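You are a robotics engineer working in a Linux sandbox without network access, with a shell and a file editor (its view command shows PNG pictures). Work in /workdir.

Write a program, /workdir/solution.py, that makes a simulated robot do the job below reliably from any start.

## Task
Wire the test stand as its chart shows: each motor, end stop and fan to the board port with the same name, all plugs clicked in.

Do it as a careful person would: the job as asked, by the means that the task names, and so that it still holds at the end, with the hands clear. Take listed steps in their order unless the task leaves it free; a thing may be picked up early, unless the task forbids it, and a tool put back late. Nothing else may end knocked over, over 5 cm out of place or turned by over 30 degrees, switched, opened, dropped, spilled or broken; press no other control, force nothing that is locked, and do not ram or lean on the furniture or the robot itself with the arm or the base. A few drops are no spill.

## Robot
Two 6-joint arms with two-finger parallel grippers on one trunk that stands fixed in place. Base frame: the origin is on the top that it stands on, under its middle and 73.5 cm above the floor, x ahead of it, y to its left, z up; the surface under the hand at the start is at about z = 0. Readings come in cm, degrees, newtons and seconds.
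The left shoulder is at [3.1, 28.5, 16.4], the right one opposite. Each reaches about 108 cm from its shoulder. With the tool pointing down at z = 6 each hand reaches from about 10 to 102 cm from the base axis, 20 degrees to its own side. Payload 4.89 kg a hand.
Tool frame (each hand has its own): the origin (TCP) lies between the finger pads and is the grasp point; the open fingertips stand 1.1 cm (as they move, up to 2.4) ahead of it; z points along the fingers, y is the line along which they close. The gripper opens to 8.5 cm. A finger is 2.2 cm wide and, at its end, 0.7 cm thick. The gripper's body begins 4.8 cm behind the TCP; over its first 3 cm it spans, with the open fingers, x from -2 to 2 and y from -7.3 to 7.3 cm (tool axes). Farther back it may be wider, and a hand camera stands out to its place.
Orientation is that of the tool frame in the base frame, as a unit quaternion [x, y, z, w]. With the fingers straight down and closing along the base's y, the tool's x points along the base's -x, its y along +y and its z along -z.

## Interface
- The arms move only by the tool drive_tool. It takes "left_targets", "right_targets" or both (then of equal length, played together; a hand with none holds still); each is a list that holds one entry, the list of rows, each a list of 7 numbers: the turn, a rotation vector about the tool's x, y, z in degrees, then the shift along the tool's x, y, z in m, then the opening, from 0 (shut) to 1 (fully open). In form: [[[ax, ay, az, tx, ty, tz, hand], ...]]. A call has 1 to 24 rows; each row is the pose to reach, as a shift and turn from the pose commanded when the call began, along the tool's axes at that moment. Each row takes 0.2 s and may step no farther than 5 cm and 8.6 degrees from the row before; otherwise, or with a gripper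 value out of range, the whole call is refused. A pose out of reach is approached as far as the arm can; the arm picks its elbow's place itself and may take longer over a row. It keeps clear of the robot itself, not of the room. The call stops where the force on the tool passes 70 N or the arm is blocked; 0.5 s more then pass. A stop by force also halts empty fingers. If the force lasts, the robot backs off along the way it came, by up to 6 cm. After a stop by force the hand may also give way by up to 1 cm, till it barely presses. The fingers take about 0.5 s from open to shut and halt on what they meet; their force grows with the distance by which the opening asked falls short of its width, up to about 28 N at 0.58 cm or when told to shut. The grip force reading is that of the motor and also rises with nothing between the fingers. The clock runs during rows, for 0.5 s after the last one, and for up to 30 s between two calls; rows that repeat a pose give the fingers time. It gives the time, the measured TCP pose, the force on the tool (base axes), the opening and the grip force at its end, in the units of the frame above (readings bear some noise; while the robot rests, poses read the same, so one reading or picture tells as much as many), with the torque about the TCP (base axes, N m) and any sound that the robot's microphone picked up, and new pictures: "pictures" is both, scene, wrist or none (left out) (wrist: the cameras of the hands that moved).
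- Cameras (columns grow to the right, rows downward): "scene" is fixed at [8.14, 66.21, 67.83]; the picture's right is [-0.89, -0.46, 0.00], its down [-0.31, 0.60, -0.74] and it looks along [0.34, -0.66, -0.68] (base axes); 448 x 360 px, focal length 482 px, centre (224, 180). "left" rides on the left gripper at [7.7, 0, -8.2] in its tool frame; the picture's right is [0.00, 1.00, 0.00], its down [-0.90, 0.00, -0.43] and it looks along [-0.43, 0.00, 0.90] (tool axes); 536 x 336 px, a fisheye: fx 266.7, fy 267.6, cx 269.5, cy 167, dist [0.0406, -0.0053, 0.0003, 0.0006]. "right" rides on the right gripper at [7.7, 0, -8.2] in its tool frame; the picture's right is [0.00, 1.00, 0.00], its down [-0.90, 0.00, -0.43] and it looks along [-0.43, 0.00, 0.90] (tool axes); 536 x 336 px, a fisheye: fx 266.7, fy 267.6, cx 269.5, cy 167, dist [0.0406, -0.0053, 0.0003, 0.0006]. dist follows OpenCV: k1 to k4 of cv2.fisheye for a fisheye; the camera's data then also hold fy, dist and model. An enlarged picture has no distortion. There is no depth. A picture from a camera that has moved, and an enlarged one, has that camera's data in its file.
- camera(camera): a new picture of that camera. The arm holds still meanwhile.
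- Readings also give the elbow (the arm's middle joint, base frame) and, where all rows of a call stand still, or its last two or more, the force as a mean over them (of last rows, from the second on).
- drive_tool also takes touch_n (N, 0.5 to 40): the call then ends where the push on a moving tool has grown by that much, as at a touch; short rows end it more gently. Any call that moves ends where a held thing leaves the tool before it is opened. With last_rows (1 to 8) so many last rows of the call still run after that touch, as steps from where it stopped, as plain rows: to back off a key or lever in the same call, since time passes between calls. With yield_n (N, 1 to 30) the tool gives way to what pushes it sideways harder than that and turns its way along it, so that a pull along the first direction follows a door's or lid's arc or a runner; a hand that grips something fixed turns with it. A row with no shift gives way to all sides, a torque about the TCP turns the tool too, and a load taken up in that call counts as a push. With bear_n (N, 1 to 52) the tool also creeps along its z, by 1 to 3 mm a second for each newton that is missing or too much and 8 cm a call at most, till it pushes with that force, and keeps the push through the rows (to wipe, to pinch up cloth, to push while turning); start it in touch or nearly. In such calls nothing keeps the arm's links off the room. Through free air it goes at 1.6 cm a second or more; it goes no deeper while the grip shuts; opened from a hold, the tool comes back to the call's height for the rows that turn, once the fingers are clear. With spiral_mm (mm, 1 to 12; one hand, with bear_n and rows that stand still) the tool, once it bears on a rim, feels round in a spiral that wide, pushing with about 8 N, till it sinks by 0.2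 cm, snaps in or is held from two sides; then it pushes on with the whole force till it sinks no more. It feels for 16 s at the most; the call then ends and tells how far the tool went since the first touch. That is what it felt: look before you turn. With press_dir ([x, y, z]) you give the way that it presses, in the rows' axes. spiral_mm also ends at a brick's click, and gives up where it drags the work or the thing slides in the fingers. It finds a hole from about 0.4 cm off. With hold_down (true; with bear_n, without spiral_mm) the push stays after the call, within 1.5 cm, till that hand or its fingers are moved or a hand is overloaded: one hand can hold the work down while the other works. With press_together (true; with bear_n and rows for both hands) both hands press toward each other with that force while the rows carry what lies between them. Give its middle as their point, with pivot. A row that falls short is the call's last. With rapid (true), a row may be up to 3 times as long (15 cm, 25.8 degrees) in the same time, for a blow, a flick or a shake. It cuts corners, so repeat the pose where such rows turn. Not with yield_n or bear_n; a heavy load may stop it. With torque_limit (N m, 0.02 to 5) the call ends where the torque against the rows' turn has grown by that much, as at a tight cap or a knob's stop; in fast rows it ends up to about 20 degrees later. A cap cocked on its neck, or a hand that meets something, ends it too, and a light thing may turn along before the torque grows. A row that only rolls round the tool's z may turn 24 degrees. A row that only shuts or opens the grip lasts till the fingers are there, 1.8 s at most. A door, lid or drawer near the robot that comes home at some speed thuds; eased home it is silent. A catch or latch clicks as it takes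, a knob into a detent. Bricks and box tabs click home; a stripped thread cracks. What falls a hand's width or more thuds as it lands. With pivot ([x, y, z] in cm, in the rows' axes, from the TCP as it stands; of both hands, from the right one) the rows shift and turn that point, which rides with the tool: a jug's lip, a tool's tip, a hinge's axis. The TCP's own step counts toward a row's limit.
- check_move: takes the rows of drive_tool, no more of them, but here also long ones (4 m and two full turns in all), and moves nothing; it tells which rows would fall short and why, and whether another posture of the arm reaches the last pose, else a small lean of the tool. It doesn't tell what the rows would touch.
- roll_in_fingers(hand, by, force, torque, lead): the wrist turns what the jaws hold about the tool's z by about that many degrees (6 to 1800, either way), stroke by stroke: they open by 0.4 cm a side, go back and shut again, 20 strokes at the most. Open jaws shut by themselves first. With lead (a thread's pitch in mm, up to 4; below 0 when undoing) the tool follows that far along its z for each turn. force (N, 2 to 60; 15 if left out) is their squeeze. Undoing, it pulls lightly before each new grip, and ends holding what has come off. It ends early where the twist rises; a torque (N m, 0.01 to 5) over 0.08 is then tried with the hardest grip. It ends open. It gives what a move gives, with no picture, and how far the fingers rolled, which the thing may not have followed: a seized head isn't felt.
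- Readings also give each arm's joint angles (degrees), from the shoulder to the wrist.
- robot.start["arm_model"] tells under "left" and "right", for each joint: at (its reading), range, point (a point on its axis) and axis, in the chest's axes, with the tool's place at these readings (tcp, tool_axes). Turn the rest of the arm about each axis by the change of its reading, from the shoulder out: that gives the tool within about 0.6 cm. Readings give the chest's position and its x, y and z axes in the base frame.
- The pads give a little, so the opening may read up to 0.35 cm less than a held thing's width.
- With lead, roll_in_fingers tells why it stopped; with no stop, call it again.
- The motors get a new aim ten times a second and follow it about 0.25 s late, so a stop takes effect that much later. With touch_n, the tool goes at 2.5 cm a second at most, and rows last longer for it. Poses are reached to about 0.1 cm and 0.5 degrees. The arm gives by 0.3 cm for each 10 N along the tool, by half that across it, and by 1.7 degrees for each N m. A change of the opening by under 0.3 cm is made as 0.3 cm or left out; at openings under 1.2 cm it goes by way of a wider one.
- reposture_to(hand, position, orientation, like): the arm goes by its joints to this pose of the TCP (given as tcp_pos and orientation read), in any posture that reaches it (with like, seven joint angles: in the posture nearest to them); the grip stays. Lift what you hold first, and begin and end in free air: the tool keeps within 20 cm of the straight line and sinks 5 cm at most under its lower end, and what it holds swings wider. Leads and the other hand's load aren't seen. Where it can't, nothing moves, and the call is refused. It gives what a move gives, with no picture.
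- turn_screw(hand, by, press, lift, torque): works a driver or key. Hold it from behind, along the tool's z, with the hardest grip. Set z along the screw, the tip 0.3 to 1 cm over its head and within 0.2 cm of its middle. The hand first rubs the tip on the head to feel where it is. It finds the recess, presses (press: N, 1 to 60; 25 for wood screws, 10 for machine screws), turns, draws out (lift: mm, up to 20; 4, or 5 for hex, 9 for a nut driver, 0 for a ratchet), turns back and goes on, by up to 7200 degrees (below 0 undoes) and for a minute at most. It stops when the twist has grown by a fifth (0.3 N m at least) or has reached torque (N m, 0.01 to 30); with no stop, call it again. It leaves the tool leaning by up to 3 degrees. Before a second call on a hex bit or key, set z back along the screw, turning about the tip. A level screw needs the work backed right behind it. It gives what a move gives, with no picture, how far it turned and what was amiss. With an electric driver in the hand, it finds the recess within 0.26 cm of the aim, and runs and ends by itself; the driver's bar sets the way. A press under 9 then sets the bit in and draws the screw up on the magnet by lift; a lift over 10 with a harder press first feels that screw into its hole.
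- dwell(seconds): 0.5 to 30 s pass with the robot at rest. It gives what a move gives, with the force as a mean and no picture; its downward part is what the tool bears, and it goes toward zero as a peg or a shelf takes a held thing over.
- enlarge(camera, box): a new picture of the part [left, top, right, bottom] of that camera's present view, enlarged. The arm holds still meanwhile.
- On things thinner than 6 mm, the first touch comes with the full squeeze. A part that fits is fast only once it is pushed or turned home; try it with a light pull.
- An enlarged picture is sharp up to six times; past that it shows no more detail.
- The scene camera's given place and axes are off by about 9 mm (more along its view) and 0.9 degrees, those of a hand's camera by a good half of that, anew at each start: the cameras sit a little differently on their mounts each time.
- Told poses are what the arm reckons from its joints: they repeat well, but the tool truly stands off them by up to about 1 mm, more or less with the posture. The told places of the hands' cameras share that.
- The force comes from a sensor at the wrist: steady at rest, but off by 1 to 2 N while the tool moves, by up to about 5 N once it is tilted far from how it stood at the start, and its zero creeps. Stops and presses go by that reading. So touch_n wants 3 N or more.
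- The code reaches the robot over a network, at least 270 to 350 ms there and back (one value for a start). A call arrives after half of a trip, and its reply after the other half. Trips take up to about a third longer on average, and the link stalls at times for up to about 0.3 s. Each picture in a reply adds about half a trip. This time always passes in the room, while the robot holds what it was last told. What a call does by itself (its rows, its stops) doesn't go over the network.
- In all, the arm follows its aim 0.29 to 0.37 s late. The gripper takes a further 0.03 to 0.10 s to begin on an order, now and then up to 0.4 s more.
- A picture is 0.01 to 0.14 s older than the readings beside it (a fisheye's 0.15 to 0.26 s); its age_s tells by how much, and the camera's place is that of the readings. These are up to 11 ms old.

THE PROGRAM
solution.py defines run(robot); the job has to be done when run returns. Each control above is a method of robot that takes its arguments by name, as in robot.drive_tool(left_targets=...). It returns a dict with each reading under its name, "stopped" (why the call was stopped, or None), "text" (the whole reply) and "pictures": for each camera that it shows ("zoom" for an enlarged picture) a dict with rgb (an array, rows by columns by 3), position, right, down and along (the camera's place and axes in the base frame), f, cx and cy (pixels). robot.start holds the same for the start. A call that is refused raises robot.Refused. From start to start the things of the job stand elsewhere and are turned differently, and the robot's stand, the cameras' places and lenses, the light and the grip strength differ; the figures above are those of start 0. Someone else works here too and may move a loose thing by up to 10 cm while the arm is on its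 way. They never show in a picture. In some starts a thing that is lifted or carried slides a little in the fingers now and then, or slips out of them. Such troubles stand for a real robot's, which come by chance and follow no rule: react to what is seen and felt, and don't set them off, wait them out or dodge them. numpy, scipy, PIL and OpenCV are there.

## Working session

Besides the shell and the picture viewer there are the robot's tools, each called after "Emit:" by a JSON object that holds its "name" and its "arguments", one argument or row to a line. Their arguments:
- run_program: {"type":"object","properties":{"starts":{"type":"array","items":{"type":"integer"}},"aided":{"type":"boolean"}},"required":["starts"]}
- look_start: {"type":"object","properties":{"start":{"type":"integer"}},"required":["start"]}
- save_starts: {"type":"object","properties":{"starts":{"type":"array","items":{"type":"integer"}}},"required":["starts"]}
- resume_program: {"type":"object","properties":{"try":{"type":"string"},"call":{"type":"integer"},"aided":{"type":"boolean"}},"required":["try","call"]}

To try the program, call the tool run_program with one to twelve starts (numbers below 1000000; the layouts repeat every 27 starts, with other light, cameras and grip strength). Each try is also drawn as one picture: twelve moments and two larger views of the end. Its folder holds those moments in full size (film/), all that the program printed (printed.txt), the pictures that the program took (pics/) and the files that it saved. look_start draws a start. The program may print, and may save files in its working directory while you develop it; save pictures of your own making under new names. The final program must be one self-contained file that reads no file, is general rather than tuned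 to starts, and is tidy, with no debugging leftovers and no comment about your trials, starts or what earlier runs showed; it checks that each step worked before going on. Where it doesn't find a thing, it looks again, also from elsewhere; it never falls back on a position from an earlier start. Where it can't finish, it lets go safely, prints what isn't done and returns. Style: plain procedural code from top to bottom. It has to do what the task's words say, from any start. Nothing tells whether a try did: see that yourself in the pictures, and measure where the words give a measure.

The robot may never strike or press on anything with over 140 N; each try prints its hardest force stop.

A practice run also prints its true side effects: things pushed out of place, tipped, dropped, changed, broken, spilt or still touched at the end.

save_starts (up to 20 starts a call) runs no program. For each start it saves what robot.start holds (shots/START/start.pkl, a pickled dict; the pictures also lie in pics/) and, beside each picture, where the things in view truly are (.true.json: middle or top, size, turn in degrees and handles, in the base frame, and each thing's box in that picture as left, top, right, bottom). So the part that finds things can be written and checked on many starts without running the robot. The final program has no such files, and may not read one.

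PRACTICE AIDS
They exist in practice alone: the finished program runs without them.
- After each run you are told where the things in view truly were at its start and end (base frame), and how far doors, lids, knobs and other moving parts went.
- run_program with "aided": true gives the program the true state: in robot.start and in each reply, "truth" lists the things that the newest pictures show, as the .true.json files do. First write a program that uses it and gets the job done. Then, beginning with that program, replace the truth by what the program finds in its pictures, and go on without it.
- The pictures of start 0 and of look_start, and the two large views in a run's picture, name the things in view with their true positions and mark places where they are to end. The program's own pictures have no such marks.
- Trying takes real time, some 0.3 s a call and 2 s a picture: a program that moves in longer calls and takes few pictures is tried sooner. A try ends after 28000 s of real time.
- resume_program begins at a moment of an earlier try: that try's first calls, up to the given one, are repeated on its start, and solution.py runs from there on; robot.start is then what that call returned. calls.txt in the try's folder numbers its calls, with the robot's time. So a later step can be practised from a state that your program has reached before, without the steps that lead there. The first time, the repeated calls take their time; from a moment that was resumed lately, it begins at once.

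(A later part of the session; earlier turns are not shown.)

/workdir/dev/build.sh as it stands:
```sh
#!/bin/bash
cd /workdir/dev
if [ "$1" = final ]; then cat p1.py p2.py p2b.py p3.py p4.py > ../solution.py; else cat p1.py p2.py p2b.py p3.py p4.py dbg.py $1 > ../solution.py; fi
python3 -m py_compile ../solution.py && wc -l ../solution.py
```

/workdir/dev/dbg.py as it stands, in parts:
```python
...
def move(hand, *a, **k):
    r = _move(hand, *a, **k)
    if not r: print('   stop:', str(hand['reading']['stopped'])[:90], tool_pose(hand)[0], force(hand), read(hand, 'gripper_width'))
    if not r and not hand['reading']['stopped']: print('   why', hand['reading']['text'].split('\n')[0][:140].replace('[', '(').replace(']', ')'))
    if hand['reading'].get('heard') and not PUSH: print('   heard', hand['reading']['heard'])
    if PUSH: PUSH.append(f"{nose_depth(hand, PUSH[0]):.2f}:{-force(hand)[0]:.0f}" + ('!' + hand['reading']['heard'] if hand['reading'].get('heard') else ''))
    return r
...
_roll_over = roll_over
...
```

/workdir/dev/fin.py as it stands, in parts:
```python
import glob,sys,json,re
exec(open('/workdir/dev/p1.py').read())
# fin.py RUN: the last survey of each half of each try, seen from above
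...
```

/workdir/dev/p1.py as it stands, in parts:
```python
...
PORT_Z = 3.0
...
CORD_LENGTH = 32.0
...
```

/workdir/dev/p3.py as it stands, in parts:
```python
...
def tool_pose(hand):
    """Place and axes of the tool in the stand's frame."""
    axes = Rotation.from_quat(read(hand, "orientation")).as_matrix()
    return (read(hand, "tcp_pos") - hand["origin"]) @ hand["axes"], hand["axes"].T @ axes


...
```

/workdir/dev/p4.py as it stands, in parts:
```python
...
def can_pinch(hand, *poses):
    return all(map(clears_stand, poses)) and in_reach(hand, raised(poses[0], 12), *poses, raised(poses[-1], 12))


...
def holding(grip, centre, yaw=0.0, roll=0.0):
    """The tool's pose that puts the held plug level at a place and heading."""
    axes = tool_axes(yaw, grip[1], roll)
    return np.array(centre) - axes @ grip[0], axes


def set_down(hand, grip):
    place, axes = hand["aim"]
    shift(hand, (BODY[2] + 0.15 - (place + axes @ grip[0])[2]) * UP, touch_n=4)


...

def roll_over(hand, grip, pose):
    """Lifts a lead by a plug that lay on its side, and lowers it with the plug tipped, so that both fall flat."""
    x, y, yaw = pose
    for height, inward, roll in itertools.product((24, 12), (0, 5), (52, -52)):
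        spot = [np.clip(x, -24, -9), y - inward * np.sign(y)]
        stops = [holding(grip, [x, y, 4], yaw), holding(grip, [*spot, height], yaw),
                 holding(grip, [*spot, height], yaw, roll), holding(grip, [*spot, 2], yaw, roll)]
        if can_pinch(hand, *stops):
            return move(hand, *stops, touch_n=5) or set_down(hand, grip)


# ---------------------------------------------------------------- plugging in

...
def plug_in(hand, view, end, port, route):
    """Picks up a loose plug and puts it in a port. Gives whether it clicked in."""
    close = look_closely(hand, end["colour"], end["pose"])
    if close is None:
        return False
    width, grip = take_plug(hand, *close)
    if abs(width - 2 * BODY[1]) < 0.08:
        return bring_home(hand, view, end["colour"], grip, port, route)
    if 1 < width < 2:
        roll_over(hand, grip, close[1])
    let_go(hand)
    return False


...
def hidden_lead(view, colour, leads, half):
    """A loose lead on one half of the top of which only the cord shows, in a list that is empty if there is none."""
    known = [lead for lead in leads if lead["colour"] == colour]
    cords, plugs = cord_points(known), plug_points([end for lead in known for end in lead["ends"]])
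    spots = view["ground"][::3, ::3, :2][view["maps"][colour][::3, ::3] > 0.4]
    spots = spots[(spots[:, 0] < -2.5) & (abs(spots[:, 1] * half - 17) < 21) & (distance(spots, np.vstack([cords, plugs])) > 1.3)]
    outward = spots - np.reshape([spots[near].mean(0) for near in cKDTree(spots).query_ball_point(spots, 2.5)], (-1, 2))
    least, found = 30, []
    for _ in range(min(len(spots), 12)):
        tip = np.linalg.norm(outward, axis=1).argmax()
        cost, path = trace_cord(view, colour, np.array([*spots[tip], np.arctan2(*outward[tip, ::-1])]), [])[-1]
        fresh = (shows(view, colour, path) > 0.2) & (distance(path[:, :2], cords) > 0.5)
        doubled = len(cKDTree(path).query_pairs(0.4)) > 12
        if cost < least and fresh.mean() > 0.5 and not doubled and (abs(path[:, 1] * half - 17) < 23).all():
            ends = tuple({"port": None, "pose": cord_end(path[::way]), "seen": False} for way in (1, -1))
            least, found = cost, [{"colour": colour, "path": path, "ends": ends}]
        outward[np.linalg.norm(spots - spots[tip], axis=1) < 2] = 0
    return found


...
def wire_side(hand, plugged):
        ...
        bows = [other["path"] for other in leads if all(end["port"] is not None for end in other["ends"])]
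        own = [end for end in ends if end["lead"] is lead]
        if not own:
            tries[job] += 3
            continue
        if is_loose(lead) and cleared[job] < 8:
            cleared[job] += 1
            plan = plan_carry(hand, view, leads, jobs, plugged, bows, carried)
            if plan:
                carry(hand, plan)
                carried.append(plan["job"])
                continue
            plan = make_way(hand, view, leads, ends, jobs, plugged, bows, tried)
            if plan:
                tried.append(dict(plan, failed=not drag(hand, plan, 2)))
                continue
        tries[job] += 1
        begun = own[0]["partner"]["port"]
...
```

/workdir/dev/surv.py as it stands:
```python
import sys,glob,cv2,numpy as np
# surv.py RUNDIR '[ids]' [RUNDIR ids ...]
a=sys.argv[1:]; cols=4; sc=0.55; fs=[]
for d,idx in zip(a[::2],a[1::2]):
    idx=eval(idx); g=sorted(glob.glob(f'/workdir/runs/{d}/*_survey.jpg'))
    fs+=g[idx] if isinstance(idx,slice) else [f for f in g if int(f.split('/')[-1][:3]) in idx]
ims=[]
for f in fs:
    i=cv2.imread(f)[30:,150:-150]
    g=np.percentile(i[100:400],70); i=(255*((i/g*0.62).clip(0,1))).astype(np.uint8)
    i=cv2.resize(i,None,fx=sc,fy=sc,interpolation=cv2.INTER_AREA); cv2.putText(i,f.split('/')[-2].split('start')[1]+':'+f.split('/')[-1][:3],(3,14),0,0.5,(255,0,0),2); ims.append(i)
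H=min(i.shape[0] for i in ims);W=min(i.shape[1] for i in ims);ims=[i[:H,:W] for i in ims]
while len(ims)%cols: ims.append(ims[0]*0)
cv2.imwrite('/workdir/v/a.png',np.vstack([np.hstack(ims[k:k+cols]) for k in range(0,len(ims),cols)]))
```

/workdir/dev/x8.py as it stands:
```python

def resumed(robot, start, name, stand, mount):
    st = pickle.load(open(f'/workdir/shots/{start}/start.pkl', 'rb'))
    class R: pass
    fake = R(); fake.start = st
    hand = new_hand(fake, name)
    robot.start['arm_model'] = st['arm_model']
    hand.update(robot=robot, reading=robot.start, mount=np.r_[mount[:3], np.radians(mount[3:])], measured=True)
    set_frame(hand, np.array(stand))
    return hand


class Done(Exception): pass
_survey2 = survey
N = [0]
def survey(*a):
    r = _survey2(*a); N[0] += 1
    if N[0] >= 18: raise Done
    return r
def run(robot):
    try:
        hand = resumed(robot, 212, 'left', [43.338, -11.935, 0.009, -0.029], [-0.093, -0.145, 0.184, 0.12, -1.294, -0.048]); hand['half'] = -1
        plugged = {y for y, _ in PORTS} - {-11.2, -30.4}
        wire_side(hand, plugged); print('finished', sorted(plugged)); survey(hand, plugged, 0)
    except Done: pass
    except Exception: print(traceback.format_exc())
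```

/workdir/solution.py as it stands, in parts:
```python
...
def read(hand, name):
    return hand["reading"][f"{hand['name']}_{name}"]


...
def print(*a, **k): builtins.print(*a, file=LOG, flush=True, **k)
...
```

```bash
cd /workdir; ls runs | tail -4; cat runs/041_start212/log.txt | cut -c1-200; python dev/surv.py 041_start212 'slice(0,20)'
```

```text
039_start210
039_start212
039_start213
041_start212
#1 t=1272 
   job -11.2 7.2:[-3 -16 -12]>-11.2
   plan r [-3 -16 -12] c33k20
  DRAG [-14 -17 -91] [-33 -16 -91]
   stop: stopped in row 2 (left hand): the force on the tool changed by as much as was asked; the c [-13.82 -17.4    2.88] [ 0.2 -0.3  2.1] 1.5
   pinch 0.32 z2.92
   stop: stopped in row 2 (left hand): the force on the tool changed by as much as was asked; the c [-14.47 -17.21   4.37] [1.2 0.6 0.7] 0.32
   stop: stopped in row 2 (left hand): the force on the tool changed by as much as was asked; the c [-13.82 -17.34   2.9 ] [-0.1  0.6  2.8] 0.32
   FAILED
#2 t=1308 r [-3 -8 62] [-3 -13 0]
   job -11.2 1.2:[-3 -13 0]>-11.2
   plan r [-3 -13 0] c18k0
  DRAG [-3 -13 0] [-22 -3 0]
   pinch 1.4 z2.72
   stop: stopped in row 3 (left hand): the force on the tool changed by as much as was asked; the c [-9.29 -9.65  4.77] [ 0.  -0.2  0.7] 1.4
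   FAILED
#3 t=1342 r [-5 -10 4] [-11 -5 108]
   job -11.2 3.2:[-11 -5 108]>-30.4
   plan r [-11 -5 108] c57k34
  DRAG [-11 -20 -26] [-5 -13 9]
   stop: stopped in row 2 (left hand): the force on the tool changed by as much as was asked; the c [-11.43 -20.45   2.83] [ 0.1 -0.3  2.6] 1.5
   pinch 0.0 z2.84
   FAILED
#4 t=1368 r [-5 -10 8] [-11 -4 104]
   job -11.2 3.2:[-11 -4 104]>-30.4
   plan r [-11 -4 104] c59k34
  DRAG [-12 -20 -33] [-5 -13 2]
   stop: stopped in row 2 (left hand): the force on the tool changed by as much as was asked; the c [-11.92 -20.09   2.85] [ 1.2 -0.2  2.2] 1.47
   pinch 0.0 z2.86
   FAILED
#5 t=1394 r [-11 -4 98] [-5 -10 7]
   job -11.2 3.2:[-11 -4 98]>-30.4
   plan r [-11 -4 98] c49k10
  DRAG [-10 -11 -76] [-4 0 -6]
   stop: stopped in row 2 (left hand): the force on the tool changed by as much as was asked; the c [ -9.82 -10.7    3.29] [-0.   0.3  3.1] 1.47
   pinch 0.0 z3.27
   FAILED
#6 t=1421 r [-11 -4 100] [-5 -10 14]
   job -11.2 3.2:[-11 -4 100]>-30.4
   plan r [-11 -4 100] c53k14
  DRAG [-9 -13 -86] [-3 -2 -16]
   stop: stopped in row 2 (left hand): the force on the tool changed by as much as was asked; the c [ -9.43 -12.63   2.84] [ 1.1 -0.7  2.7] 1.47
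   pinch 0.0 z3.00
   FAILED
#7 t=1449 r [-5 -9 8] [-11 -4 98]
   job -11.2 3.2:[-11 -4 98]>-30.4
   plan r [-11 -4 98] c50k14
  DRAG [-10 -13 -86] [-4 -2 -16]
   stop: stopped in row 2 (left hand): the force on the tool changed by as much as was asked; the c [ -9.44 -12.76   2.73] [ 0.1 -0.5  2.8] 1.47
   pinch 0.0 z2.88
   FAILED
#8 t=1478 r [-11 -4 96] [-10 -6 100]?
   job -11.2 3.2:[-11 -4 96]>-30.4
   plan r [-11 -4 96] c25k24
   plan r [-10 -6 100] c32k30
  DRAG [-9 -18 -87] [-6 -12 -52]
   pinch 0.21 z2.44
#9 t=1514 r [-13 -3 104] [-10 -5 63]
   job -11.2 2.0:[-13 -3 104]>-30.4
  PEEL [-16 -3 46] [-14 -18 36]
  PLUG red [-13 -3 104] -30.4
   pinch 1.4 z3.02
   held 11 -0.06,0.10,0.07 p1 q0.85
   port 0.05,0.06 q0.95
   push clicked -0.15:-0 0.16:1 0.24:3 0.34:7 0.46:10 0.56:13 0.80:13!snap 0.81:4 [-3.5  0.3  3.2]
#12 t=1608 r [-18 -22 168] -30.4
   job -11.2 8.0:[-18 -22 168]>-11.2
   plan r [-18 -22 168] c6k0
  DRAG [-18 -22 -12] [-19 -11 -82]
   pinch 1.44 z2.73
#13 t=1643 r -30.4 [-19 -12 144]
   job -11.2 8.0:[-19 -12 144]>-11.2
   plan r [-19 -12 144] c8k-2
  DRAG [-20 -12 -36] [-18 -9 -106]
   pinch 1.19 z2.71
#14 t=1676 r -30.4 [-18 -10 114]
   job -11.2 0.0:[-18 -10 114]>-11.2
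  PLUG red [-18 -10 114] -11.2
   pinch 1.19 z2.76
   ROLL None
   FAILED
#16 t=1712 r -30.4 [-18 -10 114]
   job -11.2 0.6:[-18 -10 114]>-11.2
  PLUG red [-18 -10 114] -11.2
   pinch 1.19 z2.69
   ROLL None
   FAILED
#18 t=1746 r -30.4 [-18 -10 112]
   job -11.2 1.2:[-18 -10 112]>-11.2
  PLUG red [-18 -10 112] -11.2
   pinch 1.19 z2.66
   ROLL None
   FAILED
#20 t=1781 r -30.4 [-18 -10 114]
  AFRESH red -30.4 [-8 -15 46 -15 -15 36]
   pinch 1.4 z5.09
   heard pop
   held 21 -0.06,0.09,-0.00 p2 q0.84
   port 0.07,0.10 q0.95
   push clicked -0.07:0 0.18:0 0.33:3 0.42:6 0.53:9 0.62:13 0.89:13!snap 0.89:3 [-3.   3.6  1.6]
   afresh True
#22 t=1880 r -30.4 [-24 -16 160]
   job -11.2 8.0:[-24 -16 160]>-11.2
   plan r [-24 -16 160] c5k0
  DRAG [-24 -16 -20] [-18 -10 -90]
   pinch 1.19 z2.79
#23 t=1917 r -30.4 [-18 -11 110]
   job -11.2 0.0:[-18 -11 110]>-11.2
  PLUG red [-18 -11 110] -11.2
   pinch 1.19 z2.71
   ROLL None
   FAILED
#25 t=1948 r [-18 -11 112] -30.4
```

View /workdir/v/a.png

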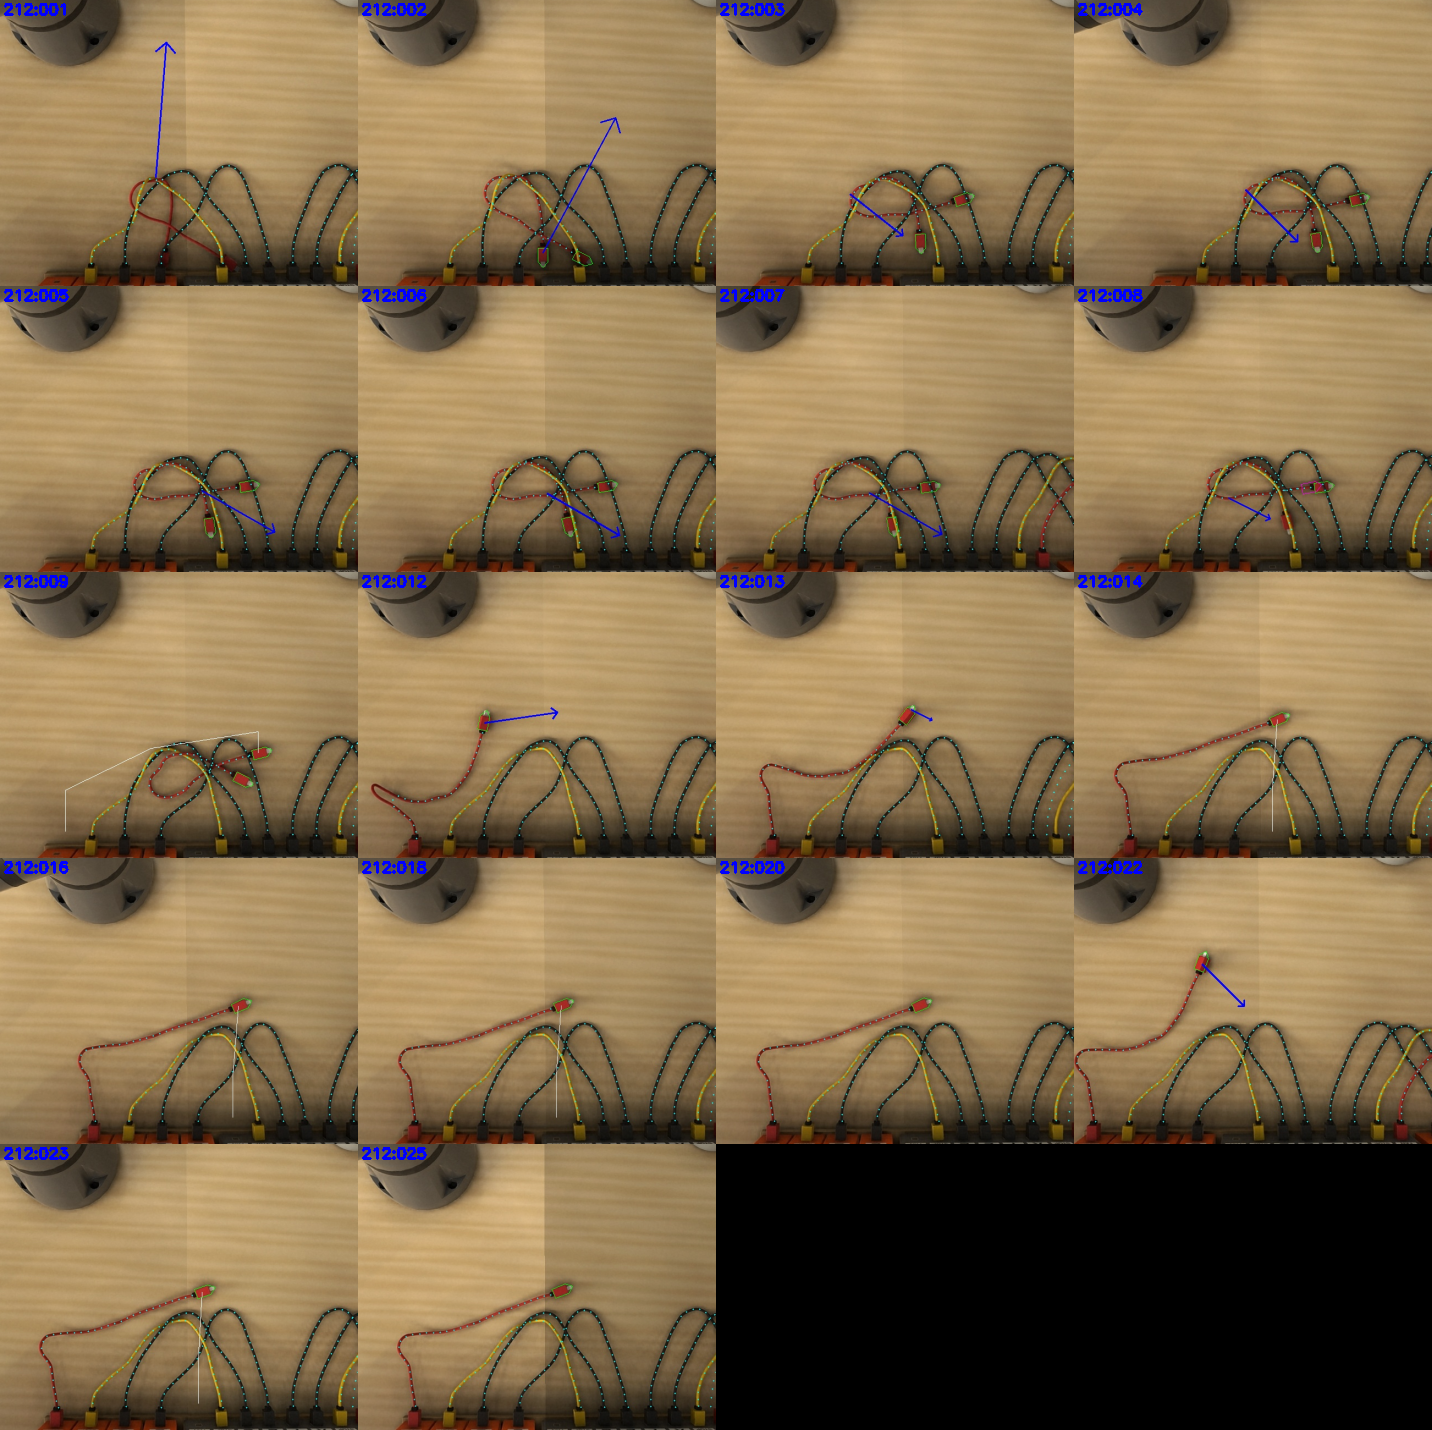

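```bash
cd /workdir; cp dev/final_039.py solution.py
python - <<'EOF'
import glob,re
rows=[]
for f in sorted(glob.glob('/workdir/runs/0[23][0-9]_*/log.txt')):
    if int(f.split('/')[-2][:3])<21: continue
    blocks=open(f).read().split('\n#')
    for b in blocks:
        j=re.search(r'job (\S+) ([\d.]+):',b); cs=[int(c) for c in re.findall(r' c(\d+)k',b)]
        if j and cs and 'DRAG' in b: rows.append((min(cs[-2:]),float(j.group(2)),'FAILED' in b,f.split('/')[-2]))
for lo,hi in ((0,10),(10,20),(20,30),(30,40),(40,61)):
    r=[x for x in rows if lo<=x[0]<hi]; print(lo,hi,len(r),'failed',sum(x[2] for x in r),'risk<4',sum(x[1]<4 for x in r),'of them failed',sum(x[2] for x in r if x[1]<4))
EOF
grep -h "ROLL" runs/0[23]*/log.txt | sort | uniq -c; grep -l ROLL runs/0[23]*/log.txt; grep -B3 -A6 ROLL runs/033*/log.txt | cut -c1-170 | head -80; grep -n "167[0-9]\.\|168[0-9]\." runs/041_start212/calls.txt
```

```text
0 10 346 failed 5 risk<4 301 of them failed 2
10 20 34 failed 15 risk<4 24 of them failed 7
20 30 15 failed 6 risk<4 4 of them failed 1
30 40 4 failed 3 risk<4 1 of them failed 0
40 61 1 failed 1 risk<4 1 of them failed 1
      2    ROLL -1 False
      3    ROLL 1 False
      2    ROLL None
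      1    ROLL True
runs/023_start50/log.txt
runs/033_start110/log.txt
runs/033_start132/log.txt
runs/033_start137/log.txt
runs/033_start110/log.txt-   pinch 1.22 z2.71
runs/033_start110/log.txt-   stop: stopped in row 19 (right hand): the force on the tool changed by as much as was asked; the [-13.21  23.93   3.63] [ 0.29  1.2  -0.8 ] 1
runs/033_start110/log.txt-   stop: stopped in row 1 (right hand): the force on the tool changed by as much as was asked; the  [-13.18  23.91   3.55] [-0.7  0.5 -2.4] 1.22
runs/033_start110/log.txt:   ROLL None
runs/033_start110/log.txt-   FAILED
runs/033_start110/log.txt-#33 t=734 b [-12 -3 -6] [-12 -5 -4] | b [-11 25 44] [-10 24 48]? | r [-28 12 -22] [-29 24 14]
runs/033_start110/log.txt-   job 4.8 2.0:[-11 25 44]>21.2
runs/033_start110/log.txt-   plan b [-11 25 44] c4k14
runs/033_start110/log.txt-   plan b [-10 24 48] c18k18
runs/033_start110/log.txt-  DRAG [-17 19 49] [-26 15 49]
--
runs/033_start132/log.txt-  PEEL [-20 16 46] [-14 21 36]
runs/033_start132/log.txt-  PLUG red [-28 16 -86] 30.4
runs/033_start132/log.txt-   pinch 1.2 z2.69
runs/033_start132/log.txt:   ROLL True
runs/033_start132/log.txt-   FAILED
runs/033_start132/log.txt-#33 t=836 b [-22 -6 -5] [-22 -8 -2] | r [-24 15 -92] [-28 15 -115]
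runs/033_start132/log.txt-   job 11.2 0.0:[-24 15 -92]>11.2
runs/033_start132/log.txt-  PEEL [-20 15 46] [-14 21 36]
runs/033_start132/log.txt-  PLUG red [-24 15 -92] 11.2
runs/033_start132/log.txt-   pinch 1.4 z2.61
--
runs/033_start137/log.txt-   pinch 1.22 z3.18
runs/033_start137/log.txt-   stop: stopped in row 19 (right hand): the force on the tool changed by as much as was asked; the [-13.54  24.13   3.83] [-0.5 -0.1 -0.2] 1.22
runs/033_start137/log.txt-   stop: stopped in row 1 (right hand): the force on the tool changed by as much as was asked; the  [-13.54  24.14   3.83] [-0.4 -0.1 -0.8] 1.22
runs/033_start137/log.txt:   ROLL None
runs/033_start137/log.txt-   FAILED
runs/033_start137/log.txt-#30 t=656 b [-12 -3 -12] [-12 -5 -2] | b [-11 25 55] [ 0 8 -91]? | r [-19 7 23] [-19 6 25]
runs/033_start137/log.txt-   job 4.8 0.0:[-11 25 55]>21.2
runs/033_start137/log.txt-  PEEL [-14 25 46] [-10 7 36]
runs/033_start137/log.txt-  PLUG black [-11 25 55] 21.2
runs/033_start137/log.txt-   stop: stopped in row 1 (right hand): the force on the tool changed by as much as was asked; the  [-10.53  22.91   3.83] [-0.1 -0.   0.8] 2.27
897:897 1671.0 s drive_tool
898:898 1674.5 s drive_tool
899:899 1676.2 s drive_tool
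900:900 1676.5 s enlarge
901:901 1677.0 s enlarge
902:902 1679.8 s check_move
903:903 1680.1 s check_move
904:904 1682.4 s drive_tool
905:905 1682.7 s enlarge
906:906 1687.7 s drive_tool
907:907 1689.1 s drive_tool
```

```bash
cd /workdir; python - <<'EOF'
p='dev/p4.py'; s=open(p).read()
a=s.index('def roll_over'); b=s.index('# ---------------------------------------------------------------- plugging in')
new='''def roll_over(hand, grip, pose, anchor):
    """Lifts a lead by a plug that lay on its side, and lowers it with the plug tipped, so that it falls flat.

    `anchor` is the port that the lead's other plug is in, or None.
    """
    x, y, yaw = pose
    for turned, height, inward, roll in itertools.product((yaw, yaw / 2, 0), (24, 12), (0, 5), (52, -52)):
        spot = [np.clip(x, -24, -9), y - inward * np.sign(y - (anchor or 0))]
        stops = [holding(grip, [x, y, 4], yaw), holding(grip, [*spot, height], turned),
                 holding(grip, [*spot, height], turned, roll), holding(grip, [*spot, 2], turned, roll)]
        taut = anchor is not None and np.linalg.norm([spot[0], spot[1] - anchor, height - PORT_Z]) > CORD_LENGTH - 4
        if not taut and can_pinch(hand, *stops):
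            return move(hand, *stops, touch_n=5) or set_down(hand, grip)


'''
s=s[:a]+new+s[b:]
old='roll_over(hand, grip, close[1])'; assert s.count(old)==1
s=s.replace(old,'roll_over(hand, grip, close[1], end["partner"]["port"])')
old='''        if plan:
            shaken_out'''; assert s.count(old)==1
s=s.replace(old,'''        if plan and (plan["cost"] < 35 or risk >= 4):
            shaken_out''')
open(p,'w').write(s)
p='dev/dbg.py'; s=open(p).read()
s=s.replace('''def roll_over(hand, grip, pose):
    r = _roll_over(hand, grip, pose); print('   ROLL', r); return r''','''def roll_over(hand, *a):
    r = _roll_over(hand, *a); print('   ROLL', r, tool_pose(hand)[0], Rotation.from_matrix(tool_pose(hand)[1]).as_euler('ZXY', degrees=True)); return r''')
open(p,'w').write(s)
s=open('dev/x8.py').read().replace('{-11.2, -30.4}','{-11.2}').replace('>= 18','>= 9')
open('dev/x9.py','w').write(s)
EOF
dev/build.sh x9.py
```

```text
1626 ../solution.py
```

Emit:
{"name": "resume_program", "arguments": {
  "try": "041_start212",
  "call": 901
}}

```text
start 212: the program ran to its end; ended at 1815 s after 76 calls; force stops 0; side effects: none; picture: runs/042_start212/film.png
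truly, at the start (base frame, cm): red fan lead middle [25.1, -0.6, 0.2]; red lead plug middle [34.7, 0.7, 0.6], turned -94.0 degrees; red lead plug middle [34.4, -3.1, 0.6], turned -94.0 degrees; yellow end stop lead middle [19.9, -29.3, 0.4]; yellow lead plug middle [30.1, -31.2, 0.6], turned -109.0 degrees; yellow lead plug middle [27.0, -34.7, 0.6], turned -109.0 degrees; black motor lead middle [21.2, -8.6, 0.2]; black lead plug middle [30.6, -6.8, 0.6], turned -91.0 degrees; black lead plug middle [30.6, -10.6, 0.6], turned -91.0 degrees; black motor lead middle [29.6, 21.6, 0.2]; black lead plug middle [39.1, 20.1, 0.6], turned -111.0 degrees; black lead plug middle [37.7, 16.5, 0.6], turned -111.0 degrees; black motor lead middle [29.2, -18.5, 0.2]; black lead plug middle [37.6, -17.5, 0.6], turned -71.0 degrees; black lead plug middle [38.8, -21.0, 0.6], turned -71.0 degrees; black motor lead middle [24.9, -41.1, 0.2]
truly, at the end (base frame, cm): red fan lead middle [34.6, 8.7, 1.7]; red lead plug middle [42.6, 18.4, 3.0], turned -90.0 degrees; red lead plug middle [42.6, -0.8, 3.0], turned -90.0 degrees; yellow end stop lead middle [34.6, -27.6, 1.7]; yellow lead plug middle [42.6, -20.0, 3.0], turned -89.0 degrees; yellow lead plug middle [42.6, -37.7, 3.0], turned -94.0 degrees; black motor lead middle [33.9, -3.0, 1.5]; black lead plug middle [42.6, 4.4, 3.0], turned -89.0 degrees; black lead plug middle [42.6, -10.4, 3.0], turned -91.0 degrees; black motor lead middle [34.1, 0.9, 1.6]; black lead plug middle [42.6, 9.2, 3.0], turned -90.0 degrees; black lead plug middle [42.6, -7.1, 3.0], turned -91.0 degrees; black motor lead middle [34.3, -20.0, 1.4]; black lead plug middle [42.6, -13.7, 3.0], turned -87.0 degrees; black lead plug middle [42.6,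 -28.4, 3.0], turned -91.0 degrees; black motor lead middle [34.1, -25.0, 1.5]
```

```bash
cd /workdir; cp dev/final_039.py solution.py; cat runs/042_start212/log.txt | cut -c1-200; python dev/surv.py 042_start212 'slice(0,20)'
```

```text
#1 t=1679 r -30.4 [-18 -10 114]
   job -11.2 0.0:[-18 -10 114]>-11.2
  PLUG red [-18 -10 114] -11.2
   pinch 1.19 z2.68
   stop: stopped in row 12 (left hand): the force on the tool changed by as much as was asked; the  [-19.11 -13.68  13.02] [ 3.   2.7 -2.9] 1.19
   stop: stopped in row 4 (left hand): the force on the tool changed by as much as was asked; the c [-19.06 -13.74   2.49] [ 2.8  2.5 -2.4] 1.19
   ROLL None [-19.06 -13.74   2.49] [  0.55 -51.77 166.33]
   FAILED
#3 t=1725 r -30.4 [-18 -15 48]
   job -11.2 0.0:[-18 -15 48]>-11.2
  PLUG red [-18 -15 48] -11.2
   pinch 1.85 z2.72
   stop: stopped in row 11 (left hand): the force on the tool changed by as much as was asked; the  [-20.16 -14.38  12.93] [ 2.   5.1 -0.5] 1.85
   stop: stopped in row 4 (left hand): the force on the tool changed by as much as was asked; the c [-20.18 -14.4    2.71] [2.  4.9 0.9] 1.85
   ROLL None [-20.18 -14.4    2.71] [ 52.09 -52.38 166.08]
   FAILED
#5 t=1766 r -30.4 [-18 -15 73]
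   job -11.2 0.6:[-18 -15 73]>-11.2
  PLUG red [-18 -15 73] -11.2
   pinch 1.4 z2.69
   held 7 0.00,0.11,0.07 p1 q0.82
   port 0.05,0.04 q0.92
   push clicked -0.12:-0 0.14:2 0.27:5 0.42:8 0.66:7 0.89:7!snap 0.88:1 [-1.1  1.2  0.2]
finished [-30.4, -25.8, -21.2, -16.4, -11.2, -8.0, -4.8, -1.6, 1.6, 4.8, 8.0, 11.2, 16.4, 21.2, 25.8, 30.4]
#8 t=1814 
```

View /workdir/v/a.png

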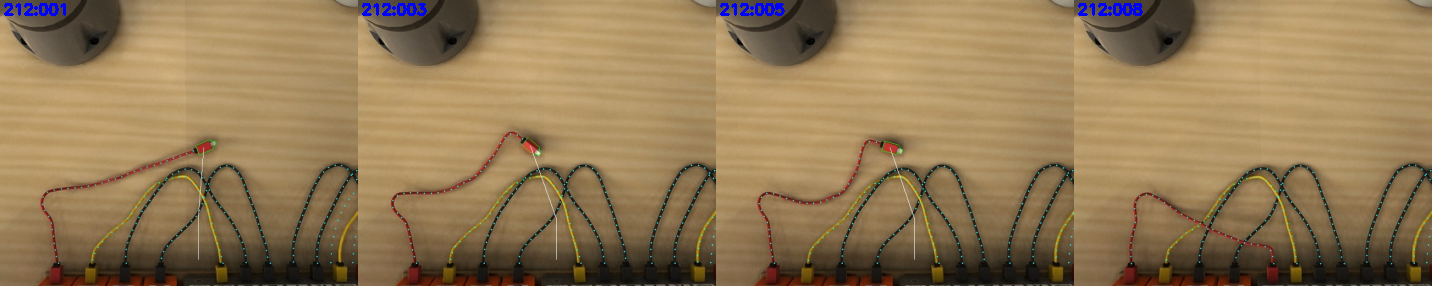

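```bash
cd /workdir; python - <<'EOF'
p='dev/p4.py'; s=open(p).read()
old='''    known = [lead for lead in leads if lead["colour"] == colour]
    cords, plugs'''
new='''    def on_half(points):
        return (-6 < points[:, 1] * half) & (points[:, 1] * half < 40)

    known = [lead for lead in leads if lead["colour"] == colour]
    cords, plugs'''
assert s.count(old)==1; s=s.replace(old,new)
s=s.replace('(abs(spots[:, 1] * half - 17) < 21)','on_half(spots)').replace('(abs(path[:, 1] * half - 17) < 23).all()','on_half(path).all()')
open(p,'w').write(s)
EOF
python dev/t43.py | tail -18
dev/build.sh final; grep -n -B2 -A1 "the top and what lies" solution.py | cat -A | head; python - <<'EOF'
import re
s=open('/workdir/dev/p1.py').read(); print(repr(s[-30:])); print(repr(open('/workdir/dev/p2.py').read()[:30]))
EOF
```

```text
743 black [] 0.0
743 red [[array([ -4.2, -16.2, -15.9]), array([-0.8, -5.4, 59.1])]] 1.2
743 yellow [] 0.0
746 black [] 0.0
746 red [[array([ -3.9, -16.1, -15.3]), array([-1.1, -5. , 66.7])]] 1.2
746 yellow [] 0.0
710 black [] 0.1
710 red [[array([ -1.9, -10.2,  57.7]), array([ -2.2, -16.2,  -8.3])]] 1.2
710 yellow [] 0.0
675 black [[array([ -6.6, -32. , -21.6]), array([-12.4, -27.2,  -0.2])]] 1.1
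675 red [[array([ -3.9, -16.3, -17.2]), array([-0.8, -8.9, 56.5])]] 1.1
675 yellow [] 0.0
400 black [] 1.1
400 red [] 0.0
400 yellow [[array([-11.1, -19.1,  -0.6]), array([-19.3, -22.1, -22.3])]] 1.1
400 black [[array([ -7.1, -25.8,  19.5]), array([-12. , -30.8,   4.8])]] 1.1
400 red [] 0.0
400 yellow [] 0.0
1477 ../solution.py
260-$
261-$
262:# ---------------------------------------------------------------- the top and what lies on it$
263-$
') < 1).sum() / max(shown, 1)\n\n'
'\n\n# --------------------------'
```

```bash
cd /workdir; python - <<'EOF'
p='dev/p1.py'; s=open(p).read().rstrip('\n')+'\n'; open(p,'w').write(s)
EOF
dev/build.sh final; python - <<'EOF'
import re
s=open('/workdir/solution.py').read(); print('triple blanks',len(re.findall(r'\n\n\n\n',s)))
EOF
cp solution.py dev/final_043.py; diff dev/final_039.py solution.py
```

```text
1476 ../solution.py
triple blanks 0
261d260
< 
812,813c811,815
< def roll_over(hand, grip, pose):
<     """Lifts a lead by a plug that lay on its side, and lowers it with the plug tipped, so that both fall flat."""
---
> def roll_over(hand, grip, pose, anchor):
>     """Lifts a lead by a plug that lay on its side, and lowers it with the plug tipped, so that it falls flat.
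> 
>     `anchor` is the port that the lead's other plug is in, or None.
>     """
815,819c817,822
<     for height, inward, roll in itertools.product((24, 12), (0, 5), (52, -52)):
<         spot = [np.clip(x, -24, -9), y - inward * np.sign(y)]
<         stops = [holding(grip, [x, y, 4], yaw), holding(grip, [*spot, height], yaw),
<                  holding(grip, [*spot, height], yaw, roll), holding(grip, [*spot, 2], yaw, roll)]
<         if can_pinch(hand, *stops):
---
>     for turned, height, inward, roll in itertools.product((yaw, yaw / 2, 0), (24, 12), (0, 5), (52, -52)):
>         spot = [np.clip(x, -24, -9), y - inward * np.sign(y - (anchor or 0))]
>         stops = [holding(grip, [x, y, 4], yaw), holding(grip, [*spot, height], turned),
>                  holding(grip, [*spot, height], turned, roll), holding(grip, [*spot, 2], turned, roll)]
>         taut = anchor is not None and np.linalg.norm([spot[0], spot[1] - anchor, height - PORT_Z]) > CORD_LENGTH - 4
>         if not taut and can_pinch(hand, *stops):
928c931
<         roll_over(hand, grip, close[1])
---
>         roll_over(hand, grip, close[1], end["partner"]["port"])
986a990,1012
> def hidden_lead(view, colour, leads, half):
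>     """A loose lead on one half of the top of which only the cord shows, in a list that is empty if there is none."""
>     def on_half(points):
>         return (-6 < points[:, 1] * half) & (points[:, 1] * half < 40)
> 
>     known = [lead for lead in leads if lead["colour"] == colour]
>     cords, plugs = cord_points(known), plug_points([end for lead in known for end in lead["ends"]])
>     spots = view["ground"][::3, ::3, :2][view["maps"][colour][::3, ::3] > 0.4]
>     spots = spots[(spots[:, 0] < -2.5) & on_half(spots) & (distance(spots, np.vstack([cords, plugs])) > 1.3)]
>     outward = spots - np.reshape([spots[near].mean(0) for near in cKDTree(spots).query_ball_point(spots, 2.5)], (-1, 2))
>     least, found = 30, []
>     for _ in range(min(len(spots), 12)):
>         tip = np.linalg.norm(outward, axis=1).argmax()
>         cost, path = trace_cord(view, colour, np.array([*spots[tip], np.arctan2(*outward[tip, ::-1])]), [])[-1]
>         fresh = (shows(view, colour, path) > 0.2) & (distance(path[:, :2], cords) > 0.5)
>         doubled = len(cKDTree(path).query_pairs(0.4)) > 12
>         if cost < least and fresh.mean() > 0.5 and not doubled and on_half(path).all():
>             ends = tuple({"port": None, "pose": cord_end(path[::way]), "seen": False} for way in (1, -1))
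>             least, found = cost, [{"colour": colour, "path": path, "ends": ends}]
>         outward[np.linalg.norm(spots - spots[tip], axis=1) < 2] = 0
>     return found
> 
> 
1368a1395,1396
>         if lead_for(job, leads, plugged) is None:
>             leads += hidden_lead(view, dict(PORTS)[job], leads, hand["half"])
1397c1425
<         if plan:
---
>         if plan and (plan["cost"] < 35 or risk >= 4):
```

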